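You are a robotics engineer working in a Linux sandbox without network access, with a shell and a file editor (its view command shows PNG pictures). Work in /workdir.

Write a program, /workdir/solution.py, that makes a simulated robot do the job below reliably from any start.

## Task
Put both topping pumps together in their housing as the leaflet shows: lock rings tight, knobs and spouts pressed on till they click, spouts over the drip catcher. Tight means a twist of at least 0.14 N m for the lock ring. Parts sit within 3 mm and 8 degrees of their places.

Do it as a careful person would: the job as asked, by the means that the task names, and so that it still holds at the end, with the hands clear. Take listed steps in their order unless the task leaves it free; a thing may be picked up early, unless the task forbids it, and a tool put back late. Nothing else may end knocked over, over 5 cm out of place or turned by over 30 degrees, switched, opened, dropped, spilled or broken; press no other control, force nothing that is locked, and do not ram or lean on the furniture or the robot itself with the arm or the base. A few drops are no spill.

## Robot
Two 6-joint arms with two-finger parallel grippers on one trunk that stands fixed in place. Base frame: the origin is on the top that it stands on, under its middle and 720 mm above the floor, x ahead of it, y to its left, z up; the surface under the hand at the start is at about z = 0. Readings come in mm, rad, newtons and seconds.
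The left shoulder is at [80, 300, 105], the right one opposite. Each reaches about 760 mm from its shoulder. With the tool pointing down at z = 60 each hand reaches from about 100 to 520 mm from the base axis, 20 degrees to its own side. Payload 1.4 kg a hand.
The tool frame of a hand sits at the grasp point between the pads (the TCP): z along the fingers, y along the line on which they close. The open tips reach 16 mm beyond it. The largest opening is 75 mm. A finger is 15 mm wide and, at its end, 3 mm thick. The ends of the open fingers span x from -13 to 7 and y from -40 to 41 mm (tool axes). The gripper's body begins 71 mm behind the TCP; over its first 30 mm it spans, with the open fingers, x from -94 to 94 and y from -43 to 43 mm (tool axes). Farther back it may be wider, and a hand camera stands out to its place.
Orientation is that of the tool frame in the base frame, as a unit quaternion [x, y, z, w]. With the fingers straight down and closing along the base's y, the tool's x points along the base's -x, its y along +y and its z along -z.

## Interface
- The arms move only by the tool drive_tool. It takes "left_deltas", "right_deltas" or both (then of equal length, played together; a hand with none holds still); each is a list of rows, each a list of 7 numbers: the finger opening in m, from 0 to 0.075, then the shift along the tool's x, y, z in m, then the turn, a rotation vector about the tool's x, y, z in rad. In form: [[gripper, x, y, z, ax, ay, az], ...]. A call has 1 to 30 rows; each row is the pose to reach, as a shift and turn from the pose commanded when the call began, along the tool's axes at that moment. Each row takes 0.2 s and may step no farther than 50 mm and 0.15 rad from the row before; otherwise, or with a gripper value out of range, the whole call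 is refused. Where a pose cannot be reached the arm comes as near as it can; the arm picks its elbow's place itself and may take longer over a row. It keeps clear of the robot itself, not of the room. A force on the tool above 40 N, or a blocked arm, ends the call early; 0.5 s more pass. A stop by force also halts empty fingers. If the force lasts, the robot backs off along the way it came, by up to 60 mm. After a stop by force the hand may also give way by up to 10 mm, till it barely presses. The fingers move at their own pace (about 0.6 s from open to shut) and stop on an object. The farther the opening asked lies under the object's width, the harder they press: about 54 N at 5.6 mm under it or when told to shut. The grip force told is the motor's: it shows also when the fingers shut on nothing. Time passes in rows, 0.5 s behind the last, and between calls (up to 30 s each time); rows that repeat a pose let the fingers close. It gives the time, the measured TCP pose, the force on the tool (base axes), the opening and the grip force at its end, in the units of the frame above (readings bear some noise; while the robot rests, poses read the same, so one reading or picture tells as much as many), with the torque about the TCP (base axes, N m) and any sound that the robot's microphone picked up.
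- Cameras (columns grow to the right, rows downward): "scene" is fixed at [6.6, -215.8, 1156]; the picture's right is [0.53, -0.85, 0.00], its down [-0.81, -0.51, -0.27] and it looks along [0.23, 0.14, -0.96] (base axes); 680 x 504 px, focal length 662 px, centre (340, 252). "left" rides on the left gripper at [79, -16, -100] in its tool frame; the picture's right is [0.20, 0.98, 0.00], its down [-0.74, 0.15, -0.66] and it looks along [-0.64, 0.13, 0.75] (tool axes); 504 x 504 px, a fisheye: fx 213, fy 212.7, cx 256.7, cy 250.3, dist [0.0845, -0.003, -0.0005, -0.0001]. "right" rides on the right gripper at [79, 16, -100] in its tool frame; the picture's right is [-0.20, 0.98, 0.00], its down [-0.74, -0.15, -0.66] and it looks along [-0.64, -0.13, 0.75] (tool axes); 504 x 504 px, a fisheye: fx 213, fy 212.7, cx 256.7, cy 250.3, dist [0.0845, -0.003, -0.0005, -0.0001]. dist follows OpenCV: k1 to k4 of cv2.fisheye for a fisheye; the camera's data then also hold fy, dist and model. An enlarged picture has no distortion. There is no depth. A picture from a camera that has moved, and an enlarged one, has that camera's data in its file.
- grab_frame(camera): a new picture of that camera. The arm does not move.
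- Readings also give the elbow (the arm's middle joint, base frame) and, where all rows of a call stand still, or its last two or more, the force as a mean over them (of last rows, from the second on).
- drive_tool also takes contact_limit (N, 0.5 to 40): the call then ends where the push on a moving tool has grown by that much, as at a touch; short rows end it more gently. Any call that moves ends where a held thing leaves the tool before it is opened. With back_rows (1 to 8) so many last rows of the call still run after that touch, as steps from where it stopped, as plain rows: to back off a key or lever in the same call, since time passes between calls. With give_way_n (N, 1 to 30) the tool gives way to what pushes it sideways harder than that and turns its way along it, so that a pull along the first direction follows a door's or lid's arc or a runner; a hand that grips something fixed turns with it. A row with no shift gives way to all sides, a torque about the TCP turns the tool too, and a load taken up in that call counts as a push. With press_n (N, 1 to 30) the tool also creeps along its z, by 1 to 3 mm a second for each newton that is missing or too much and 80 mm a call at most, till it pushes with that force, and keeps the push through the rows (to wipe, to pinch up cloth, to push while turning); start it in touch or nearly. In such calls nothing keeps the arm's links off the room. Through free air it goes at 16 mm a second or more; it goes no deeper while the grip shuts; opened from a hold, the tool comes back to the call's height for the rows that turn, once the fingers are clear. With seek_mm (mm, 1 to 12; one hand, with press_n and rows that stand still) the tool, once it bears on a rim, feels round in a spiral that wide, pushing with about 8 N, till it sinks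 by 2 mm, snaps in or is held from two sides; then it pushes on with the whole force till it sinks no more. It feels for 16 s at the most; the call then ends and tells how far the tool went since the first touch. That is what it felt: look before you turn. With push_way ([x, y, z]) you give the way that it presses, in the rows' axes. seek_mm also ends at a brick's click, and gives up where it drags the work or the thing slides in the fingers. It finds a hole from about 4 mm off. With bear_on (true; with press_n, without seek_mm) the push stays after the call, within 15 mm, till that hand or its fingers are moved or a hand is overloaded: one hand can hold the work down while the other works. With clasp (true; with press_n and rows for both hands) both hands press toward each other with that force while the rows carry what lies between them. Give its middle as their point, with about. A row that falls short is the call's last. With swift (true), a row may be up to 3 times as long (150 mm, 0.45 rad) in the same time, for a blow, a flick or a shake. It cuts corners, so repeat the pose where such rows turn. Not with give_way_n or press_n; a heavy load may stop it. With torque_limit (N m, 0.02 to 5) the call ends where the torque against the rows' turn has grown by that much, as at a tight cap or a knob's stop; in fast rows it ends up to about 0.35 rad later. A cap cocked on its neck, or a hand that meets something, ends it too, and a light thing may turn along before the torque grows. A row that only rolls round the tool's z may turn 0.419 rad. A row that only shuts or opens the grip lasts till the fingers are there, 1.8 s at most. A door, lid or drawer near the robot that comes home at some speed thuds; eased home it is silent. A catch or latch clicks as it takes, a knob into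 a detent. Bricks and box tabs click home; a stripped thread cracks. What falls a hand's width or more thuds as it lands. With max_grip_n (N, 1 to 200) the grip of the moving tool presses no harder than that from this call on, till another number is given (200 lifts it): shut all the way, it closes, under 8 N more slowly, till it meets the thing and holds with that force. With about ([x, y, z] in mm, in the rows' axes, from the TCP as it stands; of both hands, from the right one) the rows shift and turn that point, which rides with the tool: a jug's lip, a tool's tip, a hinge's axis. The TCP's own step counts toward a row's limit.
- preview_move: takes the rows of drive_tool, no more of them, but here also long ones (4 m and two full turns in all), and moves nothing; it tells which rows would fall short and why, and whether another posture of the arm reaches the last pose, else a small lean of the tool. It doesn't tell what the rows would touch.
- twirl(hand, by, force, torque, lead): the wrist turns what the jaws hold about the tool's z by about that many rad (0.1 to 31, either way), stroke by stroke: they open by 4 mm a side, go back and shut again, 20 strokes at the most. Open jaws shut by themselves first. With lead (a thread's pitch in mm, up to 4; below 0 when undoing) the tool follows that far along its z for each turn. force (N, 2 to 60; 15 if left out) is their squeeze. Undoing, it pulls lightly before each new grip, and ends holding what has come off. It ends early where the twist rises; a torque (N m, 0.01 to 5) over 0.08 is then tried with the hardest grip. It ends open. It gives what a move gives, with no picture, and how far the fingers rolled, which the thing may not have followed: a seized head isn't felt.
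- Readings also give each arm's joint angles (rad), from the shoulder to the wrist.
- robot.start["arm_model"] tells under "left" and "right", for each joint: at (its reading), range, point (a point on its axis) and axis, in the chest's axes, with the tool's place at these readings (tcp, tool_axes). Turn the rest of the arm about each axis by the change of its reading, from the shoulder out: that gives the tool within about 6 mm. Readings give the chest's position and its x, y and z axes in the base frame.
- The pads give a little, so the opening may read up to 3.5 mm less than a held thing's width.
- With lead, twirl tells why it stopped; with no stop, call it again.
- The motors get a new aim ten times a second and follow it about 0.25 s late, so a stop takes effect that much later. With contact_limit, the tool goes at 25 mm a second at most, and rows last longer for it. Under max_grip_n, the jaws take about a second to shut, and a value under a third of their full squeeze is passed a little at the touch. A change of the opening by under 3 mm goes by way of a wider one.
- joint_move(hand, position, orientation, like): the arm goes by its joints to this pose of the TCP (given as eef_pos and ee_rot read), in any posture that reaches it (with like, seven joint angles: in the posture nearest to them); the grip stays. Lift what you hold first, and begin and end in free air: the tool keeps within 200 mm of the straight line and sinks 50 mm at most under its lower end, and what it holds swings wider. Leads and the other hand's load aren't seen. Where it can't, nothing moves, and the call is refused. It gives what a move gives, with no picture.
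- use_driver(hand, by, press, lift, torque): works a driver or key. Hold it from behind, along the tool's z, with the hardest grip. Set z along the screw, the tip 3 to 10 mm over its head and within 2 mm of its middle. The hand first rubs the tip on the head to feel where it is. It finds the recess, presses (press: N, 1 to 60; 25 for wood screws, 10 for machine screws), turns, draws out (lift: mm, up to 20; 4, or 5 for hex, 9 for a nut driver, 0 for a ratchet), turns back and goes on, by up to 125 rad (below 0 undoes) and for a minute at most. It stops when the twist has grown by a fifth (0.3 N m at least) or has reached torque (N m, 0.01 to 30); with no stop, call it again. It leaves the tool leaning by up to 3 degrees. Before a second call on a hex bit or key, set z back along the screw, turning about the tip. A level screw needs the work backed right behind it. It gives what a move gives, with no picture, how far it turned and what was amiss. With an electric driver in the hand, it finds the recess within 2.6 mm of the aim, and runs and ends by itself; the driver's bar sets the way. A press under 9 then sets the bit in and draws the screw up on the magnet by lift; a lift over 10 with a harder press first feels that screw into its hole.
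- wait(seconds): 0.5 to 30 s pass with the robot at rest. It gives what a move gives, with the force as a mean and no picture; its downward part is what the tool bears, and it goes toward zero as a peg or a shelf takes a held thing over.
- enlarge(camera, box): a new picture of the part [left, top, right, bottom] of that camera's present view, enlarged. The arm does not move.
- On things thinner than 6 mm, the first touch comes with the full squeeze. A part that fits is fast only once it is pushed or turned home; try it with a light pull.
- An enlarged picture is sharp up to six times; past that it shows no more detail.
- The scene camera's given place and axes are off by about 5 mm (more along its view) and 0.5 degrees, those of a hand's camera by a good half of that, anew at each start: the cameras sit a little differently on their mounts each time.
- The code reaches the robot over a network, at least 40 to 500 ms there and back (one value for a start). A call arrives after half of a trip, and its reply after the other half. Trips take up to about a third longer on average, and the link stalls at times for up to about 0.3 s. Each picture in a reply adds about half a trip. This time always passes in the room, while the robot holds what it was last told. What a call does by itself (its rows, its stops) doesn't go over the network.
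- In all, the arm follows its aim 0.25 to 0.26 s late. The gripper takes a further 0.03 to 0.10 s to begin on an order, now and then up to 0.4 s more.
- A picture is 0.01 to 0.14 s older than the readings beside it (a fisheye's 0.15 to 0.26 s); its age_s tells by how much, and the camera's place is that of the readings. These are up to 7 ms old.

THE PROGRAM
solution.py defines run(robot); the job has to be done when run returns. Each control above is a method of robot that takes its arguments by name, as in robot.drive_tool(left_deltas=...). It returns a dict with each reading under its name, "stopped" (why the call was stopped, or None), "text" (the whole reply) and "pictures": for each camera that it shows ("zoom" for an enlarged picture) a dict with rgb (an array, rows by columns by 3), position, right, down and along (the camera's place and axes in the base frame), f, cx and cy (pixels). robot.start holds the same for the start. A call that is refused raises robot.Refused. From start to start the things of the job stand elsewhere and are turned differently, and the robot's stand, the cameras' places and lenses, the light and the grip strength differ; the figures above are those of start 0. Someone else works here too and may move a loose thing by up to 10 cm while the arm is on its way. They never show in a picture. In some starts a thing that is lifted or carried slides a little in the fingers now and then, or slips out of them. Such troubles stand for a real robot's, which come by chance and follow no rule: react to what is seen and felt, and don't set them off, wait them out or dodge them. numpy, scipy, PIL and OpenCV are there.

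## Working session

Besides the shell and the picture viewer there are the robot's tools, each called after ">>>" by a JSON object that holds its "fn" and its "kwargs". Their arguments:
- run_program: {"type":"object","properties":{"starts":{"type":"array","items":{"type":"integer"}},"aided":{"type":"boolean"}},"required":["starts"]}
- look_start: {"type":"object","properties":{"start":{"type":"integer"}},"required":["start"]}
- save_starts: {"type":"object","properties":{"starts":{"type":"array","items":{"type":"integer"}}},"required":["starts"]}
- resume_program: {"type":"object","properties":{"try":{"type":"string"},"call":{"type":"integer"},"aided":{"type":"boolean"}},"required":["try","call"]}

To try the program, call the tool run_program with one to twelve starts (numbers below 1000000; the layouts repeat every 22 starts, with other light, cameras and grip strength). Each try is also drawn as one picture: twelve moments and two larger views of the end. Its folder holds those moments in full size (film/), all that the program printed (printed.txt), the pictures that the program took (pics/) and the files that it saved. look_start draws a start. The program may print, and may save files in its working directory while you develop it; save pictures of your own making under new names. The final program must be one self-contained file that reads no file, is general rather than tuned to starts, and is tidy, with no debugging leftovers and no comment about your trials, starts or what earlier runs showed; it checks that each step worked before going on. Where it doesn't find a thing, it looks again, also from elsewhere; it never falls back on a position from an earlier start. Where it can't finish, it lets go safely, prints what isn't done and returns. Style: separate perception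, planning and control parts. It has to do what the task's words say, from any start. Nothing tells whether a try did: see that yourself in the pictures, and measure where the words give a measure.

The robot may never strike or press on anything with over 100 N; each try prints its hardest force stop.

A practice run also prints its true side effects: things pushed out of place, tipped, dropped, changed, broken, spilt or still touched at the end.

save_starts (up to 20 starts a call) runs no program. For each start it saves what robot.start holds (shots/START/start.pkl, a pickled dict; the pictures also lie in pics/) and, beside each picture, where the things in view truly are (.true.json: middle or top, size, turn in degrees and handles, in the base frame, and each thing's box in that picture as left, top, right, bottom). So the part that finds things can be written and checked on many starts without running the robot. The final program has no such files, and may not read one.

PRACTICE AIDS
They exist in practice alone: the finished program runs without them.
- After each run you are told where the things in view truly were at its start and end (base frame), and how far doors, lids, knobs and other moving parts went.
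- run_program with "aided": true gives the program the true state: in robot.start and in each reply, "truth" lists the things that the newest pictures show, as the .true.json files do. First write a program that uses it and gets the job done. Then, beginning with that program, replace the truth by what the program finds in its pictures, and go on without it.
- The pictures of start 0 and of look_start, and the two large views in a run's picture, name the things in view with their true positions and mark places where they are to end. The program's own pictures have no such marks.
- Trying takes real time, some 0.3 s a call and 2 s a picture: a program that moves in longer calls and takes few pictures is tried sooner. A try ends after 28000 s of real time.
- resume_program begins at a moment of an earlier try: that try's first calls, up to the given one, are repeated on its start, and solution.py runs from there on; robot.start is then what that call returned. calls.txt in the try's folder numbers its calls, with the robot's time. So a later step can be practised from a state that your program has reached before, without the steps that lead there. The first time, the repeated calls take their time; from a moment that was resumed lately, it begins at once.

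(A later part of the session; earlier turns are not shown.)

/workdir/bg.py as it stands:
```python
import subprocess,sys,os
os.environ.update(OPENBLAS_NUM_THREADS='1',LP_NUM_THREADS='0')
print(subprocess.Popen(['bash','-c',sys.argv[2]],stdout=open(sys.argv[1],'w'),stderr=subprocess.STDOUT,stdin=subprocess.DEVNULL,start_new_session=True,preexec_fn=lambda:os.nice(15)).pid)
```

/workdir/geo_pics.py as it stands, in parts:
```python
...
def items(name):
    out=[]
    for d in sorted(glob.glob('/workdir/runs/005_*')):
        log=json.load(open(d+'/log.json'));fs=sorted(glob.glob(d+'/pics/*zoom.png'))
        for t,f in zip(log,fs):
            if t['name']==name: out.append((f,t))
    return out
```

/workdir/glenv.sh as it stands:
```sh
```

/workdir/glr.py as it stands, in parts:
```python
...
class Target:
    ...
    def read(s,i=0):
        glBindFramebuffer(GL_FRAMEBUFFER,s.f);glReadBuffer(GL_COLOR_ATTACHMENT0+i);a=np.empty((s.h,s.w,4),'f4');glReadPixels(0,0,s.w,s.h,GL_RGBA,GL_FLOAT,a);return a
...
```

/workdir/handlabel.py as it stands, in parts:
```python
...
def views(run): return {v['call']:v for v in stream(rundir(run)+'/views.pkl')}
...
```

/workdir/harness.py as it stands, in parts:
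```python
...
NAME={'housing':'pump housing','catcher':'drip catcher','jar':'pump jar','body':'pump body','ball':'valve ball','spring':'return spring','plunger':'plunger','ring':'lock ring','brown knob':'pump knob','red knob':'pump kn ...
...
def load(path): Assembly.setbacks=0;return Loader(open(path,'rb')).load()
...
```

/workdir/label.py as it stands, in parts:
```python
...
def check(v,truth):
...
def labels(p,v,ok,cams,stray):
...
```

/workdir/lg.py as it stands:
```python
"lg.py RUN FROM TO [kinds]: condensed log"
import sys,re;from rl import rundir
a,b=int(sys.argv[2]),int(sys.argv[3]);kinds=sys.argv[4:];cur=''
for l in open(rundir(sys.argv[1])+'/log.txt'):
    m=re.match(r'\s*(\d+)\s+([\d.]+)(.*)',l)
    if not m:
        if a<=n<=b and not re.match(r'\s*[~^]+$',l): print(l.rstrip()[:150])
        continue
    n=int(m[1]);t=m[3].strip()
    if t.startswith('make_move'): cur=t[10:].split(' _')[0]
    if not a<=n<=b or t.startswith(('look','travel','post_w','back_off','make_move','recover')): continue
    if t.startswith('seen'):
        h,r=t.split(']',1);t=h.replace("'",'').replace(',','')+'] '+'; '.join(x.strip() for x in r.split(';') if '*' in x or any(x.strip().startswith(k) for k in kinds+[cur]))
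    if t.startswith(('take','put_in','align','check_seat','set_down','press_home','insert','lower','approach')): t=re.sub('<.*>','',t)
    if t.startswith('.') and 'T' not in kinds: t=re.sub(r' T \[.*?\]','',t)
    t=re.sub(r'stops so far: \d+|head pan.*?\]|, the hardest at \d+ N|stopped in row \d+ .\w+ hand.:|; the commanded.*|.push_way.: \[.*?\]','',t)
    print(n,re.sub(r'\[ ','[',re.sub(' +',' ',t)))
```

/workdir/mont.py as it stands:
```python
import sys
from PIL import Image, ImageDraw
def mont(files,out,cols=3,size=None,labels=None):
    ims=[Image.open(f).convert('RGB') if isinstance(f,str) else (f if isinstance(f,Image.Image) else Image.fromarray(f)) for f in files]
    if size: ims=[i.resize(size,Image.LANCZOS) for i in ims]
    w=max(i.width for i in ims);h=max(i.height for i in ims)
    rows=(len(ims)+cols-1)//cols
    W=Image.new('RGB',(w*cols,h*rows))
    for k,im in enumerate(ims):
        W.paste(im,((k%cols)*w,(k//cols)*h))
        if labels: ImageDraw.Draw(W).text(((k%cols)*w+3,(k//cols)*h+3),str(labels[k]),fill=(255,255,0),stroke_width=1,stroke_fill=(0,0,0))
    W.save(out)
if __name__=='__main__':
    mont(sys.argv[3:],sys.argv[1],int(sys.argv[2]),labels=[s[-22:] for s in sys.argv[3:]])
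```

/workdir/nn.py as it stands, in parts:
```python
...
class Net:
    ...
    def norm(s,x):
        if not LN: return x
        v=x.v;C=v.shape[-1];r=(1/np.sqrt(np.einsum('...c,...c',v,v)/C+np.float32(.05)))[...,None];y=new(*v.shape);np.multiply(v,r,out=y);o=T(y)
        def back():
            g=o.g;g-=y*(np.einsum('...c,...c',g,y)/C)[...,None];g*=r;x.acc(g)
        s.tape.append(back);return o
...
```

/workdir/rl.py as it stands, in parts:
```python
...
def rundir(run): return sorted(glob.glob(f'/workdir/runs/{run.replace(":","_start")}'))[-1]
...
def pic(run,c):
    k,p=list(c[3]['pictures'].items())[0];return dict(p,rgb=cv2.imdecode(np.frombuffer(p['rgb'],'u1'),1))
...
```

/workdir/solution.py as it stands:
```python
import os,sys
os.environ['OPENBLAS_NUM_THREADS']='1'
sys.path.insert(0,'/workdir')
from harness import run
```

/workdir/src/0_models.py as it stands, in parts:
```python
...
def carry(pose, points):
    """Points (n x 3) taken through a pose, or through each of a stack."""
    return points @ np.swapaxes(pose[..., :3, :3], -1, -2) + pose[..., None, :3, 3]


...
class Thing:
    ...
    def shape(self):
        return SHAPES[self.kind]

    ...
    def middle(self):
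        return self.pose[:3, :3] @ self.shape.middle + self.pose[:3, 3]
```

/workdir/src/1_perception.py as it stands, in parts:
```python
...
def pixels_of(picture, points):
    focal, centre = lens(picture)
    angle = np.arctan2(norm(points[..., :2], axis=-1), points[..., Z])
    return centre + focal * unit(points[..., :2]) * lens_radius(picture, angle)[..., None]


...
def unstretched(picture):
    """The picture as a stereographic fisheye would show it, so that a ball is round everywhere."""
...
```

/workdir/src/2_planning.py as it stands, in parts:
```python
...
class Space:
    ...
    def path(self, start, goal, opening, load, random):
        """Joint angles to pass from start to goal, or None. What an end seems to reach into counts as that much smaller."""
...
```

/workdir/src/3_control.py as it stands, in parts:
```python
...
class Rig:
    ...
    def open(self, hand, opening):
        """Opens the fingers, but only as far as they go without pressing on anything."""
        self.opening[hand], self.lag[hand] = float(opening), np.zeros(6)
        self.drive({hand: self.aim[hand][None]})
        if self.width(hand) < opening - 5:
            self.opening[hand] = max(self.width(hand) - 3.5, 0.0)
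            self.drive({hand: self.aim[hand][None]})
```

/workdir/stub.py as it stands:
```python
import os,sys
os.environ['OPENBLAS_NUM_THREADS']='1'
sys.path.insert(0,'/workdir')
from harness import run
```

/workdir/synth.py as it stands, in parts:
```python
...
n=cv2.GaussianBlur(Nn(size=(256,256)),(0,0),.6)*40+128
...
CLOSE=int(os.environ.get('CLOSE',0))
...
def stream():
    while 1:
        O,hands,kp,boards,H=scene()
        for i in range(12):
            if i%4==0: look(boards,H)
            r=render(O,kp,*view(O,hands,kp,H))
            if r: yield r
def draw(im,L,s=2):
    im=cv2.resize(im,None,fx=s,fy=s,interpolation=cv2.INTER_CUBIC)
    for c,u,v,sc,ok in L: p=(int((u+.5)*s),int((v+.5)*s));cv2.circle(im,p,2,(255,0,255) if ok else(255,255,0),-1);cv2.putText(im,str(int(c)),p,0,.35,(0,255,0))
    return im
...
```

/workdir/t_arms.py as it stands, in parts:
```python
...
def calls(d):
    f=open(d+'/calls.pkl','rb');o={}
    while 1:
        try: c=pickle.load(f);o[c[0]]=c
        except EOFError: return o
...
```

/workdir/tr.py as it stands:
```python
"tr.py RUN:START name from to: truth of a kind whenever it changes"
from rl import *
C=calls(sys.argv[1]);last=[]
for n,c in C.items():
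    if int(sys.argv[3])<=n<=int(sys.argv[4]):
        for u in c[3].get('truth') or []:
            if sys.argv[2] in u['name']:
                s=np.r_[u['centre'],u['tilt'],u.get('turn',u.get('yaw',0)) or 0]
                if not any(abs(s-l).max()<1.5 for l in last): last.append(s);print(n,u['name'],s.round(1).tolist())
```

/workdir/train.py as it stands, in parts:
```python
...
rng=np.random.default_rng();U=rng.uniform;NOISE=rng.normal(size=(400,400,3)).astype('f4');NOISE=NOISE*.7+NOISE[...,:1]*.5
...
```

```bash
cd /workdir && cp /tmp/m.png /tmp/syn.png; (. ./glenv.sh; python3 bg.py synth.log 'CLOSE=2 python3 synth.py 902 20000'); python3 tr.py 025:173 spout 0 700 | cut -c1-150 | head -12; python3 lg.py 025:173 565 670 | grep "seen\|SETB" | cut -c1-170; python3 rl.py 025:173 567 568 570 575 577 659 -s=0.8
```

```text
14079
0 spout [449.0, -36.0, 18.0, 18.0, -110.0]
0 spout [197.0, -310.0, 8.0, 96.0, -84.0]
674 spout [448.0, -38.0, 61.0, 18.0, -111.0]
675 spout [445.0, -258.0, 163.0, 4.0, 5.0]
679 spout [444.0, -255.0, 161.0, 3.0, 6.0]
683 spout [441.0, -256.0, 146.0, 3.0, 6.0]
685 spout [442.0, -256.0, 145.0, 0.0, 6.0]
565 seen [s22 l32 r26] spout [-4.4 2.5 10.7] 100/18; catcher [0.2 -3.7 -1.1] 0/0
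568 seen [l9] spout [-4.4 2.5 10.7] 100/18; catcher [0.2 -3.7 -1.1] 0/0
571 seen [s26 l8 l12] catcher [0.2 -3.7 -1.1] 0/0
571 SETBACK the spout doesn't lie as planned
573 seen [l8] catcher [0.3 -3.7 -1.1] 0/0
575 seen [l5] catcher [0.2 -3.7 -1.1] 0/0
577 seen [l5] catcher [0.2 -3.7 -1.1] 0/0
582 seen [s23 l8] catcher [0.4 -3.7 -1.1] 0/0
582 SETBACK the fingers missed the spout
585 seen [l5] catcher [0.4 -3.7 -1.1] 0/0
588 seen [s22 l5 l8] spout [18.8 -22.1 20.1] 79/18; catcher [0.4 -3.8 -1.1] 0/0
588 SETBACK the spout doesn't lie as planned
591 seen [l14] spout [18.8 -22.1 20.1] 79/18; catcher [0.4 -3.7 -1.1] 0/0
593 seen [l8] spout [18.8 -22.1 20.1] 79/18; catcher [0.4 -3.7 -1.1] 0/0
598 seen [s0 l36] spout @[269. 51. 325.] 98; spout [18.8 -22.1 20.1] 79/18; catcher [0.4 -3.8 -1.1] 0/0 ev 0.2
600 seen [r0] spout @[269. 51. 325.] 98; spout [18.8 -22.1 20.1] 79/18; catcher [0.4 -3.8 -1.1] 0/0 ev 0.0
604 seen [s0 l22 r0 r0] spout @[269. 51. 324.] 99; spout [18.7 -22.1 20.1] 79/18; catcher [0.5 -3.8 -1.1] 0/0 ev 0.1
606 seen [r0] spout @[269. 51. 324.] 99; spout [18.7 -22.1 20.1] 79/18; catcher [0.5 -3.8 -1.1] 0/0 ev 0.0
608 seen [r0] spout @[269. 51. 324.] 99; spout [18.7 -22.1 20.1] 79/18; catcher [0.5 -3.8 -1.1] 0/0 ev 0.0
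617 seen [s23 l23 r27 r32] spout @[354. -268. 166.] 1; spout [18.9 -22.3 20. ] 79/18; catcher [0.3 -3.8 -1.1] 0/0 ev 2.0
622 seen [s23 l24 r26 r33] spout @[353. -266. 166.] 1; spout [19. -22.5 20. ] 78/18; catcher [0.2 -3.8 -1.1] 0/0 ev 2.5
630 seen [s23 l26 r34] spout [19.2 -22.5 19.9] 77/18; catcher [0.2 -3.7 -1.1] 0/0
635 seen [s15 r21 l11 l25] spout [18.5 -22.6 20.3] 78/18; catcher [0.3 -3.7 -1.1] 0/0
635 SETBACK no grasp was found
640 seen [s29 l14 r5 r28] spout [18.1 -22.2 20.4] 79/18; catcher [0.4 -3.6 -1.1] 0/0
640 SETBACK no grasp was found
645 seen [s28 l12 r9 r28] spout [17.9 -22.1 20.5] 79/18; catcher [0.5 -3.7 -1.1] 0/0
645 SETBACK no grasp was found
650 seen [s28 l11 r6 r33] spout [17.7 -22.1 20.6] 79/18; catcher [0.4 -3.7 -1.1] 0/0
650 SETBACK no grasp was found
655 seen [s29 l13 r9 r18] catcher [0.4 -3.6 -1.1] 0/0
655 SETBACK no grasp was found
658 seen [r20] catcher [0.4 -3.6 -1.1] 0/0
661 seen [s30 r5 r20] catcher [0.4 -3.6 -1.1] 0/0
665 seen [s32 r5 r14] catcher [0.4 -3.6 -1.1] 0/0
665 SETBACK the spout wasn't seen where it had been
668 seen [r24] catcher [0.4 -3.6 -1.1] 0/0
670 seen [r13] catcher [0.4 -3.6 -1.1] 0/0
```

View /tmp/m.png

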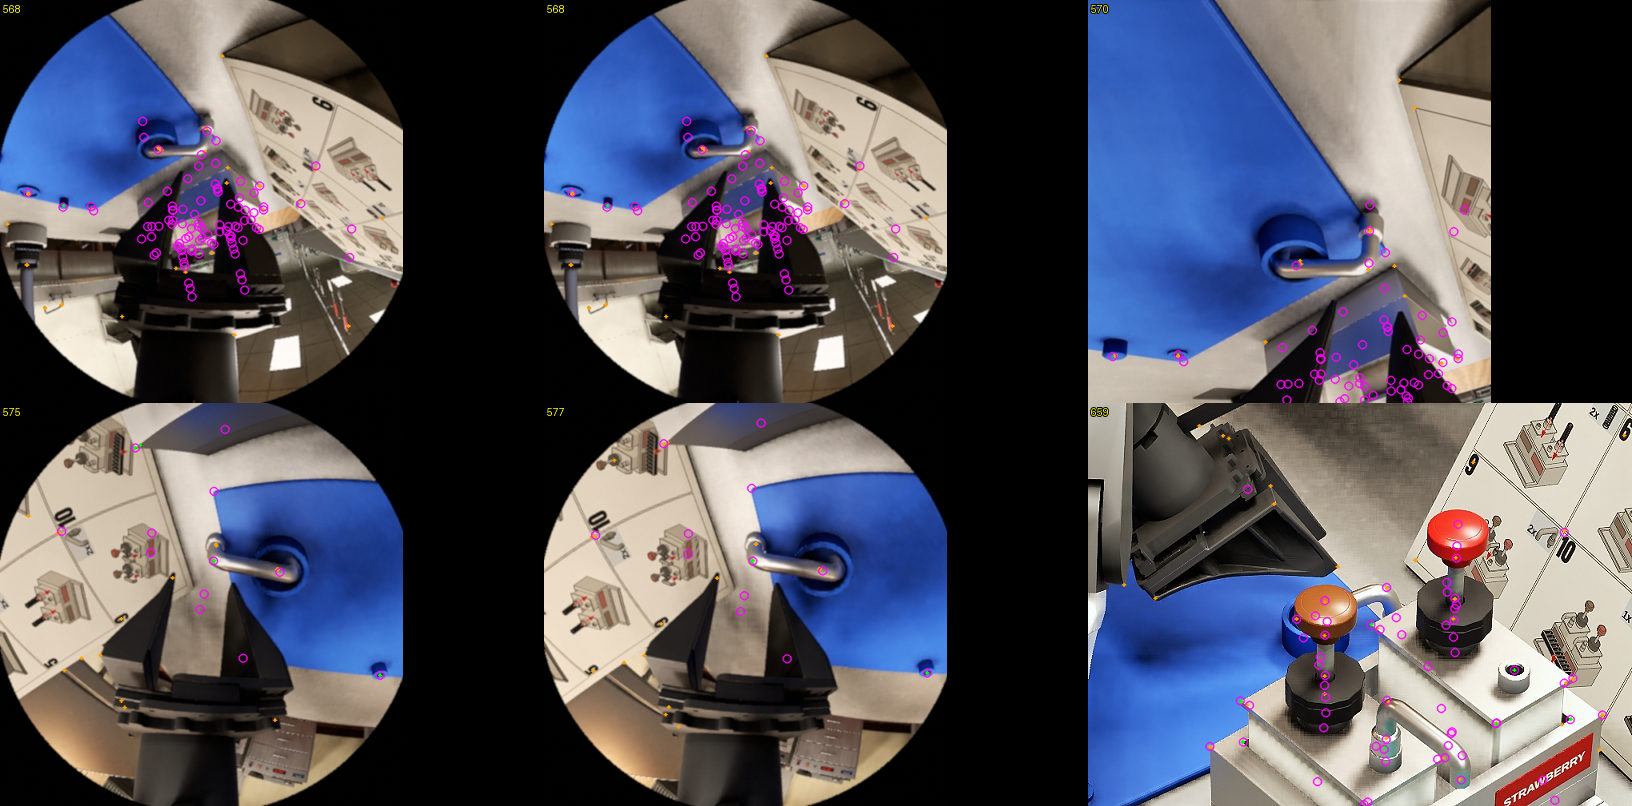

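```bash
cd /workdir && cat > hard.py <<'E'
"hard.py OUT RUN:START...: crops of things that were missed or misplaced in a view but found right later (unmoved)"
import sys;A=sys.argv[1:];sys.argv[1:]=[]
from label import *
import harness
from mont import mont
key=lambda u:(u['name'],*u['centre'],u['tilt'])
out=[]
for run in A[1:]:
    d=rundir(run);C=calls(run);V=[v for v in stream(d+'/views.pkl') if v['call'] in C and C[v['call']][1]!='start'];good={};n0=len(out);count={}
    try: cams=harness.load(max(glob.glob(d+'/ck*.pkl'),key=os.path.getmtime)).world.cameras
    except Exception as e: print(run,'no ck');continue
    for v in V:
        truth=C[v['call']][3].get('truth') or [];v['ok'],v['stray']=check(v,truth)
        for (k,T,h,f),ok in zip(v['things'],v['ok']):
            if ok and not h and not f: good[key(min([u for u in truth if u['name']==NAME[k]],key=lambda u:norm(u['centre']-carry(T,SHAPES[k].middle[None])[0])))]=k,T
    for v in [V[i] for i in rng.permutation(len(V))]:
        fix=[u for u in v['stray'] if key(u) in good and good[key(u)][0] not in('housing','brown knob','red knob')]
        if v['n']<9 or not fix: continue
        new=[]
        for u in fix:
            k,T=good[key(u)];m=carry(T,SHAPES[k].marks)
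            if count.get(key(u),0)>=50 or any(t[0]==k and norm(carry(t[1],SHAPES[k].marks)[:,None]-m,axis=2).min(1).max()<7 for t in v['things']): continue
            keep=[i for i,t in enumerate(v['things']) if t[0]!=k or v['ok'][i] or norm((t[1]-T)[:3,3])>120]
            v['things']=[v['things'][i] for i in keep]+[(k,T,None,False)];v['ok']=[v['ok'][i] for i in keep]+[1];v['stray']=[s for s in v['stray'] if s is not u];new.append((k,T,key(u)))
        if not new: continue
        v['unsure']={t[0] for t,ok in zip(v['things'],v['ok']) if not ok and t[0] not in[n[0] for n in new]};raw=pic(run,C[v['call']]);p=dict(sol.unstretched(raw),raw=raw);L,lost=labels(p,v,v['ok'],cams,v['stray']);hw=np.array(p['rgb'].shape[1::-1])
        for k,T,ky in new:
            u=sol.pixels_of(p,carry(inv(v['pose'])@T,SHAPES[k].marks));mine=(L[:,4]>0)&np.isin(L[:,0],SHAPES[k].mark_ids)&(norm(L[:,None,1:3]-u,axis=2).min(1)<12)&(L[:,3]<2.2) if len(L) else np.zeros(0,bool)
            if not mine.any() or hw.min()<240: continue
            c=np.clip(L[mine,1:3].mean(0)-120,0,hw-240).astype(int);M=L[:,:5].copy();M[:,1:3]-=c;count[ky]=count.get(ky,0)+1
            M=np.vstack([M[(abs(M[:,1:3]-120)<150).all(1)],np.float32([(c_,120,120,1,-60) for c_ in lost if c_ not in SHAPES[k].mark_ids]).reshape(-1,5)]);out.append((np.ascontiguousarray(p['rgb'][c[1]:c[1]+240,c[0]:c[0]+240]),M))
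    print(run,len(out)-n0,[(k[0],n) for k,n in count.items()],flush=True)
pickle.dump([(cv2.imencode('.jpg',im[...,::-1],[cv2.IMWRITE_JPEG_QUALITY,95,cv2.IMWRITE_JPEG_SAMPLING_FACTOR,cv2.IMWRITE_JPEG_SAMPLING_FACTOR_444])[1].tobytes(),L) for im,L in out],open(A[0],'wb'))
mont([synth.draw(out[i][0],(lambda L:L[L[:,4]>0])(out[i][1]),1.5)[90:270,90:270] for i in rng.permutation(len(out))[:40]],'/tmp/m.png',8)
E
R=$(ls data | grep '^r0' | grep -v '^r01[1-4]' | sed 's/^r//; s/_start/:/; s/.pkl//' | tr '\n' ' '); . ./glenv.sh; timeout 570 python3 hard.py /tmp/hard.pkl 025:173 025:172 025:174 025:158 025:175 025:156 025:161 025:165 $R | grep -v " 0 \[\]"; sed -n 20,36p train.py | cut -c1-250
```

```text
025:173 50 [('spout', 50)]
025:172 2 [('pump body', 2)]
025:174 5 [('return spring', 5)]
025:161 6 [('return spring', 2), ('return spring', 2), ('pump jar', 2)]
025:165 30 [('plunger', 30)]
016:64 55 [('return spring', 40), ('spout', 14), ('pump jar', 1)]
017:44 19 [('drip catcher', 4), ('spout', 11), ('return spring', 3), ('lock ring', 1)]
018:49 2 [('spout', 2)]
018:66 6 [('pump body', 6)]
018:77 34 [('return spring', 34)]
018:83 8 [('pump body', 8)]
019:89 2 [('valve ball', 2)]
019:96 9 [('plunger', 9)]
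020:111 2 [('valve ball', 2)]
021:134 1 [('lock ring', 1)]
021:136 38 [('spout', 3), ('return spring', 6), ('pump jar', 21), ('spout', 8)]
021:140 22 [('pump jar', 10), ('plunger', 12)]
023:133 1 [('valve ball', 1)]
023:144 1 [('pump jar', 1)]
024:168 10 [('pump jar', 10)]
024:169 2 [('lock ring', 2)]
024:171 8 [('return spring', 5), ('valve ball', 3)]
def aug(im,L,real=False):
    if real:
        s=np.exp(rng.normal(0,.15)) if U()<.5 else 1;a=U(0,7) if s!=1 else 0;A=s*np.array([[np.cos(a),-np.sin(a)],[np.sin(a),np.cos(a)]]);w=(L[:,4]>0)/L[:,3]**2*nn.CW[L[:,0].astype(int)]**2;hw=np.array(im.shape[1::-1])
        c=L[rng.choice(len(L),p=w/w.sum()),1:3]+U(-70,70,2) if w.sum() and U()<.8 else U(0,1,2)*hw;c=np.clip(c,96,hw-96).round();t=96-A@c
        im=cv2.warpAffine(im,np.c_[A,t],(192,192),flags=cv2.INTER_CUBIC if s!=1 else cv2.INTER_NEAREST);L[:,1:3]=L[:,1:3]@A.T+t;L[:,3]/=s;L=L[(abs(L[:,1:3]-95.5)<np.where(L[:,4:5]>0,99,130)).all(1)]
    for k in(0,1):
        if U()<.5: im=cv2.flip(im,1-k);L[:,1+k]=191-L[:,1+k]
    if U()<.5: im=cv2.transpose(im);L[:,1:3]=L[:,[2,1]]
    if U()>AUG: return im,L
    s=U(.75,1.25);im=cv2.transform(im.astype('f4'),(np.exp(rng.normal(0,.035,3)+rng.normal(0,.1))[:,None]*(s*np.eye(3)+(1-s)/3)))
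    if U()<(.2 if real else .7): im=cv2.GaussianBlur(im,(0,0),U(.3,1.15))
    if U()<(.3 if real else .9): y,x=rng.integers(0,208,2);im=cv2.scaleAdd(NOISE[y:y+192,x:x+192],U(0,2)**2,im)
    if not real and U()<.8: a=U(.2,1.3);im=cv2.addWeighted(im,1+a,cv2.GaussianBlur(im,(0,0),U(.8,1.6)),-a,0)
    return cv2.convertScaleAbs(cv2.max(im,(0,0,0,0))),L
E=lambda k,d:float(os.environ.get(k,d))
class Soap:
    def __init__(s,w): s.m=np.zeros_like(w);s.v=np.zeros_like(w);s.C=[np.zeros((n,n),'f4') for n in w.shape];s.Q=None;s.t=0;s.next=5;s.n=0
```

View /tmp/m.png

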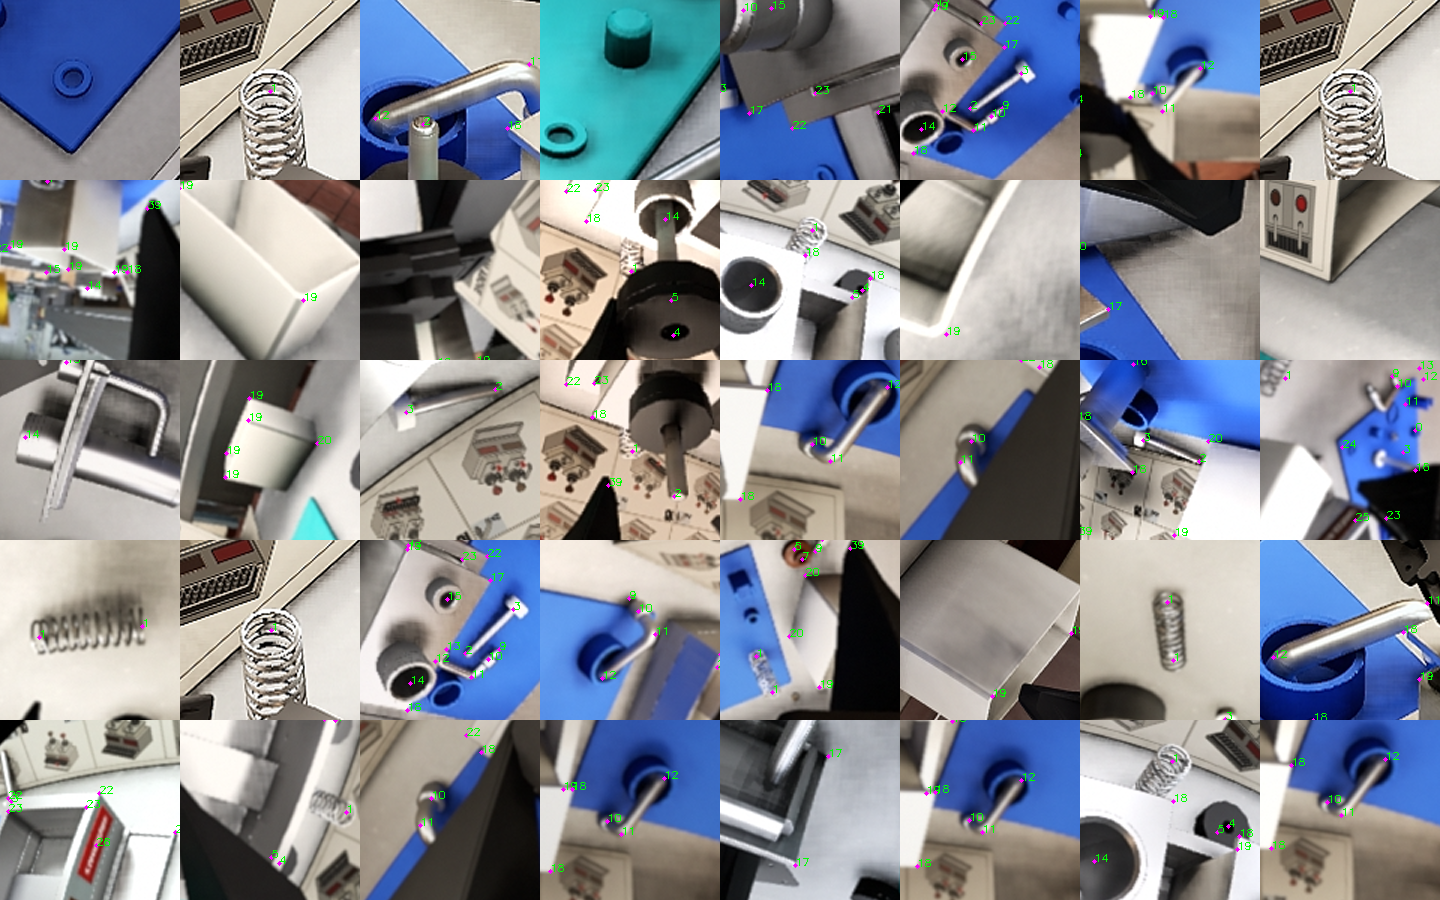

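```bash
cd /workdir && python3 - <<'E'
s=open('hard.py').read()
s=s.replace("out=[]\n","out=[];old={}\n",1).replace("    for v in [V[i] for","    B=[T for k,T,h,f in V[-1]['things'] if k=='left board'][0]\n    if os.environ.get('SHARE'): good={**{k:(a,B@T) for k,(a,T) in old.items()},**good};old={k:(a,inv(B)@T) for k,(a,T) in good.items()}\n    for v in [V[i] for").replace(">=50",">=90")
open('hard.py','w').write(s)
E
. ./glenv.sh; SHARE=1 python3 hard.py /tmp/hard2.pkl 025:173 023:151; python3 -c "
import pickle
L=lambda f:pickle.load(open(f,'rb'));pickle.dump(L('/tmp/hard.pkl')*2+L('/tmp/hard2.pkl'),open('data/r901_hard.pkl','wb'))"; cat synth.log | tail -1; python3 bg.py label.log 'python3 label.py 025:173 025:172 025:174 025:158 025:175 025:165'
```

```text
025:173 90 [('spout', 90)]
023:151 64 [('spout', 64)]
4 155.51668643951416
14152
```

```bash
cd /workdir && cp sol.py solution.py && python3 -c "import ast;ast.parse(open('solution.py').read())" && ls -la solution.py
```

```text
-rw-r--r-- 1 agent agent 522144 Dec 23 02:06 solution.py
```

>>> {"fn": "run_program", "kwargs": {"starts": [176,177,181,188]}}

```text
start 176: the program ran to its end; ended at 1113 s after 719 calls; force stops 0; side effects: none; picture: runs/026_start176/film.png
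truly, at the start (base frame, mm): pump housing middle [303.0, -25.0, 41.0], turned -90.0 degrees; drip catcher middle [252.0, -493.0, 10.0], turned 175.0 degrees; pump jar middle [433.0, 378.0, 55.0], turned -41.0 degrees; pump body middle [371.0, 237.0, 65.0], turned 81.0 degrees; valve ball middle [266.0, 233.0, 16.0], turned 166.0 degrees; return spring middle [464.0, 7.0, 35.0], turned 168.0 degrees; plunger middle [280.0, 187.0, 50.0], turned -2.0 degrees; pump jar middle [418.0, -366.0, 58.0], turned 95.0 degrees; pump body middle [387.0, -208.0, 65.0], turned 36.0 degrees; valve ball middle [512.0, -180.0, 8.0], turned 3.0 degrees; return spring middle [92.0, 26.0, 35.0], turned 139.0 degrees; plunger middle [282.0, -207.0, 50.0], turned 14.0 degrees; lock ring middle [70.0, 130.0, 9.0], turned -173.0 degrees; pump knob middle [453.0, 70.0, 13.0], turned -1.0 degrees; lock ring middle [181.0, -359.0, 14.0], turned 76.0 degrees; pump knob middle [219.0, -164.0, 21.0], turned 139.0 degrees
truly, at the end (base frame, mm): pump housing middle [303.0, -25.0, 41.0], turned -90.0 degrees; drip catcher middle [236.0, -25.0, 19.0], turned -90.0 degrees; pump jar middle [335.0, 27.0, 62.0], turned -91.0 degrees; pump body middle [335.0, -77.0, 83.0], turned -91.0 degrees; plunger middle [351.0, 27.0, 146.0], turned -16.0 degrees; pump jar middle [335.0, -77.0, 62.0], turned 89.0 degrees; pump body middle [335.0, 27.0, 83.0], turned -91.0 degrees; plunger middle [351.0, -77.0, 146.0], turned 131.0 degrees; lock ring middle [351.0, 27.0, 137.0], turned -159.0 degrees; pump knob middle [351.0, 27.0, 191.0], turned 44.0 degrees; spout middle [266.0, -76.0, 145.0], turned -90.0 degrees; lock ring middle [351.0, -77.0, 137.0], turned -14.0 degrees; pump knob middle [351.0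, -77.0, 191.0], turned 64.0 degrees; spout middle [267.0, 29.0, 145.0], turned -91.0 degrees
ring: the fingers missed it
Both pumps are put together.

start 177: the simulator could not run this start; take another

start 181: the program ran to its end; ended at 1097 s after 713 calls; force stops 0; side effects: none; picture: runs/026_start181/film.png
truly, at the start (base frame, mm): pump housing middle [305.0, -206.0, 41.0], turned 89.0 degrees; drip catcher middle [391.0, -673.0, 10.0], turned 177.0 degrees; pump jar middle [420.0, 149.0, 56.0], turned 32.0 degrees; pump body middle [458.0, -193.0, 57.0], turned -1.0 degrees; valve ball middle [136.0, 121.0, 8.0], turned -91.0 degrees; return spring middle [182.0, 171.0, 35.0], turned -113.0 degrees; plunger middle [127.0, 54.0, 42.0], turned 35.0 degrees; pump jar middle [413.0, -522.0, 58.0], turned -90.0 degrees; pump body middle [413.0, -422.0, 65.0], turned -90.0 degrees; return spring middle [393.0, -332.0, 35.0], turned -179.0 degrees; plunger middle [287.0, -524.0, 50.0], turned -85.0 degrees; lock ring middle [279.0, 1.0, 17.0], turned 142.0 degrees; pump knob middle [374.0, -4.0, 21.0], turned 73.0 degrees; spout middle [278.0, 176.0, 8.0], turned 134.0 degrees; lock ring middle [324.0, -350.0, 15.0], turned 7.0 degrees; pump knob middle [143.0, -484.0, 13.0], turned 88.0 degrees
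truly, at the end (base frame, mm): pump housing middle [305.0, -206.0, 41.0], turned 89.0 degrees; drip catcher middle [374.0, -206.0, 19.0], turned 89.0 degrees; pump jar middle [273.0, -153.0, 62.0], turned -92.0 degrees; pump body middle [272.0, -257.0, 83.0], turned 88.0 degrees; plunger middle [256.0, -154.0, 146.0], turned 2.0 degrees; pump jar middle [272.0, -257.0, 62.0], turned -92.0 degrees; pump body middle [272.0, -154.0, 83.0], turned 88.0 degrees; plunger middle [256.0, -257.0, 146.0], turned -27.0 degrees; lock ring middle [256.0, -257.0, 137.0], turned 154.0 degrees; pump knob middle [256.0, -257.0, 191.0], turned 101.0 degrees; spout middle [341.0, -157.0, 145.0], turned 87.0 degrees; lock ring middle [256.0, -153.0, 137.0], turned -59.0 degrees; pump knob middle [256.0, -154.0, 191.0], turned -153.0 degrees; spout middle [341.0, -259.0, 145.0], turned 88.0 degrees; teal drying board middle [338.0, -470.0, 23.0], turned -90.0 degrees
ball: the arm fell short
ring: the fingers didn't get round the ring
Both pumps are put together.

start 188: the program ran to its end; ended at 2127 s after 1315 calls; force stops 3, the hardest at 42 N; side effects: drip pan is still touched; picture: runs/026_start188/film.png
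truly, at the start (base frame, mm): pump housing middle [179.0, -133.0, 41.0], turned -88.0 degrees; drip catcher middle [269.0, -582.0, 10.0], turned 168.0 degrees; pump jar middle [361.0, 239.0, 57.0], turned -1.0 degrees; pump body middle [383.0, 76.0, 65.0], turned 145.0 degrees; valve ball middle [556.0, 227.0, 8.0], turned -48.0 degrees; pump jar middle [523.0, -484.0, 54.0], turned -172.0 degrees; pump body middle [394.0, -328.0, 65.0], turned 83.0 degrees; valve ball middle [408.0, -142.0, 8.0], turned 86.0 degrees; return spring middle [322.0, -149.0, 35.0], turned -175.0 degrees; plunger middle [441.0, -478.0, 50.0], turned -105.0 degrees; lock ring middle [120.0, 112.0, 9.0], turned -120.0 degrees; pump knob middle [324.0, -40.0, 13.0], turned -145.0 degrees; spout middle [431.0, 247.0, 13.0], turned 118.0 degrees; lock ring middle [382.0, -435.0, 17.0], turned -65.0 degrees; pump knob middle [354.0, -214.0, 13.0], turned -36.0 degrees; spout middle [217.0, -308.0, 15.0], turned 4.0 degrees
truly, at the end (base frame, mm): pump housing middle [181.0, -134.0, 41.0], turned -87.0 degrees; drip catcher middle [121.0, -126.0, 27.0], turned 93.0 degrees; pump jar middle [216.0, -184.0, 62.0], turned -87.0 degrees; pump body middle [211.0, -80.0, 83.0], turned -89.0 degrees; plunger middle [231.0, -183.0, 149.0], turned -157.0 degrees; pump jar middle [211.0, -80.0, 62.0], turned -88.0 degrees; pump body middle [210.0, -185.0, 88.0], turned -85.0 degrees; lock ring middle [230.0, -183.0, 140.0], turned -67.0 degrees; pump knob middle [227.0, -80.0, 191.0], turned 99.0 degrees; spout middle [146.0, -190.0, 156.0], turned -85.0 degrees; lock ring middle [227.0, -80.0, 137.0], turned 41.0 degrees; pump knob middle [235.0, -183.0, 194.0], turned -45.0 degrees; spout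 middle [142.0, -82.0, 145.0], turned -89.0 degrees; blue drying board middle [338.0, 120.0, 23.0], turned -90.0 degrees; teal drying board middle [347.0, -389.0, 23.0], turned -92.0 degrees; topping pump leaflet middle [608.0, -125.0, 133.0], turned -90.0 degrees
body: stopped in row 6 (right hand): the held thing left the tool; the commanded pose is now the measured one
body: the body slid in the fingers
spring: it didn't go in
spring: it didn't go in
ring: the ring wasn't seen where it had been
ring: the ring wasn't seen where it had been
ring: the ring wasn't seen where it had been
catcher: stopped in row 10 (right hand): the force on the tool passed its limit at 42 N (the readings are from after the stop); the commanded pose is now the measured one
catcher: the catcher slid in the fingers
catcher: stopped in row 11 (right hand): the force on the tool passed its limit at 42 N (the readings are from after the stop); the commanded pose is now the measured one
catcher: the catcher slid in the fingers
catcher: stopped in row 4 (right hand): the force on the tool passed its limit at 41 N (the readings are from after the stop); the commanded pose is now the measured one
catcher: the catcher slid in the fingers
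catcher: the catcher slid in the fingers
catcher: the arm fell short
catcher: the arm fell short
catcher: the arm fell short
catcher: the arm fell short
catcher: the arm fell short
Stopped: too many setbacks with the catcher.
hands: the arm fell short
hands: the arm fell short
hands: the arm fell short
hands: the arm fell short
hands: the arm fell short
hands: the arm fell short
hands: the arm fell short
hands: the arm fell short
hands: the arm fell short
hands: the arm fell short
hands: the arm fell short
hands: the arm fell short
hands: the arm fell short
hands: the arm fell short
Stopped: too many setbacks with the hands.
Not done: catcher
```

View /workdir/runs/026_start188/film.png

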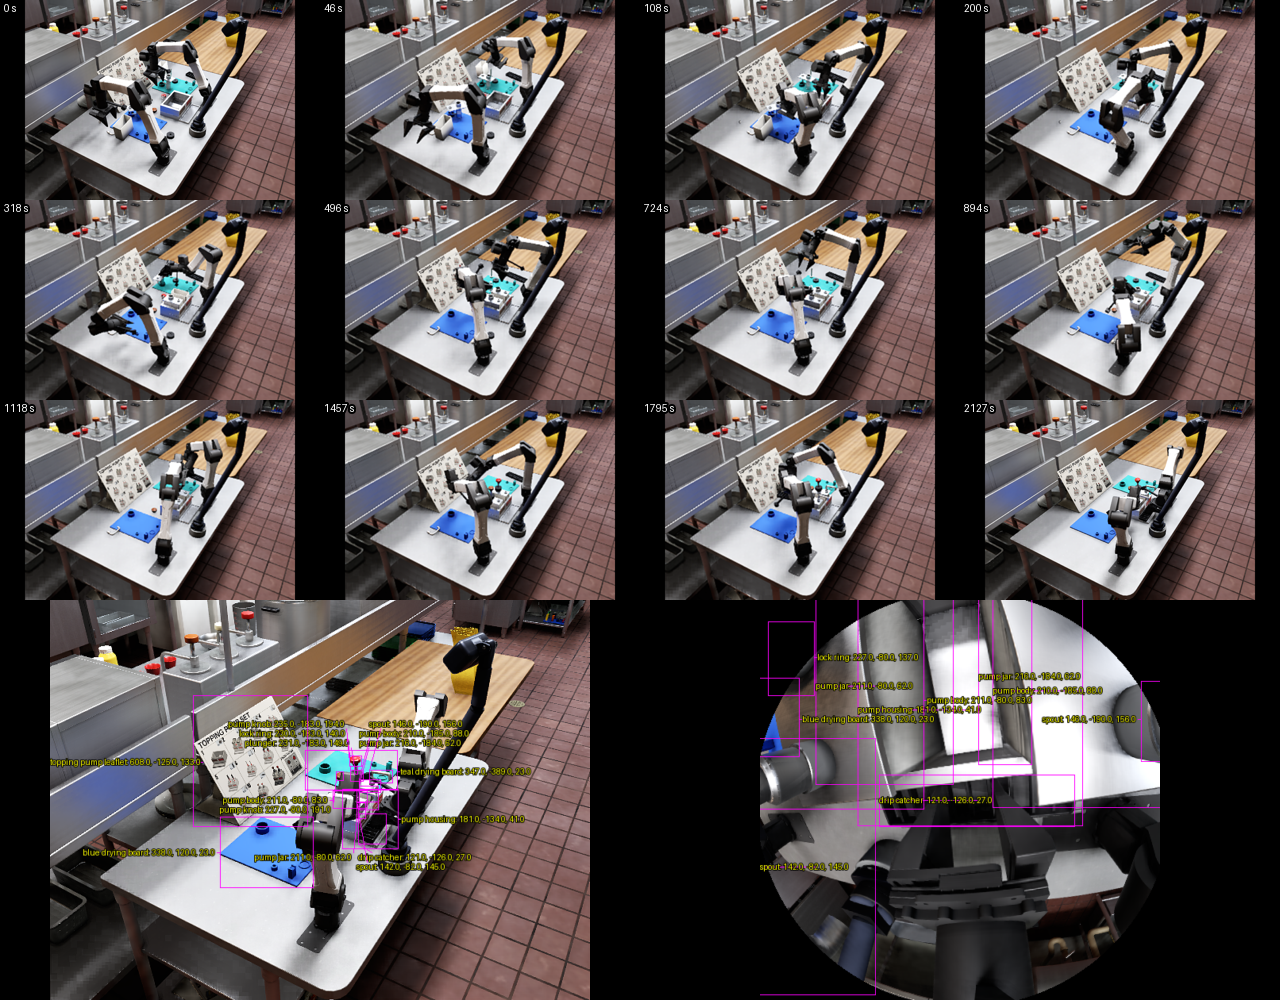

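```bash
cd /workdir; ls runs/026_start188; ls runs/026_start188/pics | wc -l; tail -3 runs/026_start188/calls.txt | cut -c1-300; ls -d runs/* | awk -F_start '$2%22==12' | tr '\n' ' '
```

```text
calls.txt
film
film.png
pics
printed.txt
solution.py
1388
1313 2123.1 s drive_tool
1314 2126.4 s drive_tool
1315 2127.3 s drive_tool
runs/005_start12 runs/006_start12 runs/007_start12 runs/019_start100 runs/022_start144 runs/023_start144 runs/026_start188 
```

```bash
cd /workdir && cat sol.py stub.py > solution.py; grep "SETBACK\|plan <catcher" runs/023_start144/log.txt | cut -c1-220 | tail -12; cat t_path.py | cut -c1-260; ls runs/023_start144 | grep ck | sed 's/ck//;s/.pkl//' | sort -n | tail -8 | tr '\n' ' '; tail -1 train5.log; cat label.log | cut -c1-100
```

```text
 672 1080.8 SETBACK GIVEUP catcher
 687 1094.2  SETBACK the spout wasn't seen well
 702 1107.7  SETBACK the spout wasn't seen well
 732 1138.2  SETBACK the spout wasn't seen well
 747 1150.9  SETBACK the spout wasn't seen well
 763 1168.7  SETBACK the spout wasn't seen well
 778 1184.8  SETBACK the spout wasn't seen well
 793 1197.8  SETBACK the spout wasn't seen well
 808 1211.0  SETBACK the spout wasn't seen well
 823 1223.0  SETBACK the spout wasn't seen well
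 838 1236.8  SETBACK the spout wasn't seen well
 838 1236.8 SETBACK GIVEUP spout
import sys,time,numpy as np,harness,sol,sol_old
from sol import *
np.set_printoptions(suppress=True,precision=1,linewidth=200)
print({k:(len(sol_old.outline_balls(k)),len(outline_balls(k))) for k in HANDLING})
for ck in sys.argv[1:]:
  for seed in range(5):
    job=harness.load('runs/'+ck);job.random=np.random.default_rng(seed);w=job.world
    step=next(filter(job.open_sides,STEPS));parts=[p for p in w.all(step.kind) if not p.fitted]
    places={job.place(step,s):s for s in job.open_sides(step)}
    m=plan_move(w,parts,list(places),job.random);p=m.part
    start=job.joints_for(m.hand,shift(z=45)@m.take);p.hand,p.in_hand,p.width=m.hand,inv(m.grasp['pose']),m.grasp['width']
    goal=job.joints_for(m.hand,shift(z=m.place.rise)@m.give)
    sp=Space(w,m.hand,[mirrored(OTHER[m.hand],ASIDE)]);t=time.process_time()
    path=sp.path(start,goal,p.width,p,job.random)
    print(harness.show(m),f'{time.process_time()-t:.1f}s',None if path is None else (len(path),sp.clearance(divided(path,20),p.width,p)[1:].reshape(-1,20).min(1)))
717 732 747 763 778 793 808 823 10214s it 17426 heat 2.046 err 1.116 scale 0.138 aux 1.408 gn 240.9 w 345
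leaflet [ 630. -199.   -1.] 0.12 {'bro': 0.33, 'red': 0.09} 025:173 379 views 912 crops 14333 labels
leaflet [ 594. -223.   -2.] 0.14 {'red': 0.05, 'bro': 0.34} 025:172 487 views 1114 crops 19514 label
leaflet [604.  24. -10.] 0.16 {'bro': 0.33, 'red': 0.07} 025:174 327 views 906 crops 15708 labels
leaflet [ 599. -237.   -7.] 0.15 {'bro': 0.36, 'red': 0.08} 025:158 488 views 1343 crops 21564 label
leaflet [609. 153.  -4.] 0.15 {'bro': 0.33, 'red': 0.04} 025:175 409 views 1046 crops 17289 labels
leaflet [ 589. -144.   -1.] 0.13 {'bro': 0.35, 'red': 0.05} 025:165 449 views 662 crops 10070 labels
```

```bash
cd /workdir && ls runs/026_start188/pics | grep png | sort -n | tail -130 | tr '\n' ' '; cat runs/026_start188/pics/$(ls runs/026_start188/pics | grep json | sort -n | tail -1); ls runs/026_start188/film
```

```text
1093_right.png 1095_zoom.png 1096_zoom.png 1097_right.png 1100_zoom.png 1101_zoom.png 1102_right.png 1108_zoom.png 1109_zoom.png 1110_right.png 1113_right.png 1115_right.png 1118_right.png 1124_zoom.png 1125_zoom.png 1126_right.png 1128_zoom.png 1129_zoom.png 1130_right.png 1132_zoom.png 1133_zoom.png 1134_right.png 1136_zoom.png 1137_zoom.png 1138_right.png 1140_zoom.png 1141_zoom.png 1142_right.png 1144_zoom.png 1145_zoom.png 1146_right.png 1148_zoom.png 1149_zoom.png 1150_right.png 1152_zoom.png 1153_zoom.png 1154_right.png 1157_zoom.png 1158_zoom.png 1159_right.png 1165_zoom.png 1166_zoom.png 1167_right.png 1169_zoom.png 1170_zoom.png 1171_right.png 1173_zoom.png 1174_zoom.png 1175_right.png 1178_zoom.png 1179_zoom.png 1180_right.png 1182_zoom.png 1183_zoom.png 1184_right.png 1190_zoom.png 1191_zoom.png 1192_right.png 1195_right.png 1197_right.png 1199_right.png 1205_zoom.png 1206_zoom.png 1207_right.png 1209_zoom.png 1210_zoom.png 1211_right.png 1213_zoom.png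 1214_zoom.png 1215_right.png 1217_zoom.png 1218_zoom.png 1219_right.png 1225_zoom.png 1226_zoom.png 1227_right.png 1229_zoom.png 1230_zoom.png 1231_right.png 1238_zoom.png 1239_zoom.png 1240_right.png 1243_right.png 1245_right.png 1247_right.png 1253_zoom.png 1254_zoom.png 1255_right.png 1257_zoom.png 1258_zoom.png 1259_right.png 1261_zoom.png 1262_zoom.png 1263_right.png 1265_zoom.png 1266_zoom.png 1267_right.png 1268_zoom.png 1269_zoom.png 1270_right.png 1276_zoom.png 1277_zoom.png 1278_right.png 1280_zoom.png 1281_zoom.png 1282_right.png 1284_zoom.png 1285_zoom.png 1286_right.png 1292_zoom.png 1293_zoom.png 1294_right.png 1297_right.png 1299_right.png 1301_right.png 1307_zoom.png 1308_zoom.png 1309_right.png 1311_zoom.png 1312_zoom.png 1313_right.png 1315_zoom.png 1316_zoom.png 1317_right.png 1319_zoom.png 1320_zoom.png 1321_right.png 1323_zoom.png 1324_zoom.png 1325_right.png {"position": [168.7, -133.3, 174.7], "right": [-0.0244, -0.9928, -0.1176], "down": [-0.9228, -0.0228, 0.3845], "along": [-0.3844, 0.118, -0.9156], "f": 213.0, "cx": 256.7, "cy": 250.3, "fy": 212.7, "dist": [0.0845, -0.003, -0.0005, -0.0001], "model": "fisheye", "age_s": 0.21}00_0s.png
01_46s.png
02_108s.png
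03_200s.png
04_318s.png
05_496s.png
06_724s.png
07_894s.png
08_1118s.png
09_1457s.png
10_1795s.png
11_2127s.png
```

```bash
cd /workdir && python3 -c "
from mont import mont
from PIL import Image
import numpy as np,glob
N=[1124,1125,1126,1157,1158,1159,1323,1324,1325]
mont([np.array(Image.open(glob.glob(f'runs/026_start188/pics/{n}_*.png')[0]).convert('RGB').resize((430,430))) for n in N],'/tmp/m.png',3,labels=N)"; grep "plan <catcher" runs/023_start144/log.txt | cut -c1-200 | head -4
```

```text
 653 1031.7  plan <catcher right from [ 270. -586.    8.] to [ 116. -136.    9.] w39.0 g[ 0.  -4.1 22.8] gz[-0.  -0.2 -1. ] tilt 10/10> 0.3s
 665 1065.2  plan <catcher right from [ 270. -586.    8.] to [ 116. -136.    9.] w38.2 g[ 0.  -5.2 24. ] gz[-0.  -0.2 -1. ] tilt 10/10> 0.1s
 666 1067.5  plan <catcher right from [ 270. -586.    8.] to [ 116. -136.    9.] w38.2 g[ 0.  -5.2 24. ] gz[-0.  -0.2 -1. ] tilt 10/10> 0.1s
 667 1069.7  plan <catcher right from [ 270. -586.    8.] to [ 116. -136.    9.] w38.2 g[ 0.  -5.2 24. ] gz[-0.  -0.2 -1. ] tilt 10/10> 0.1s
```

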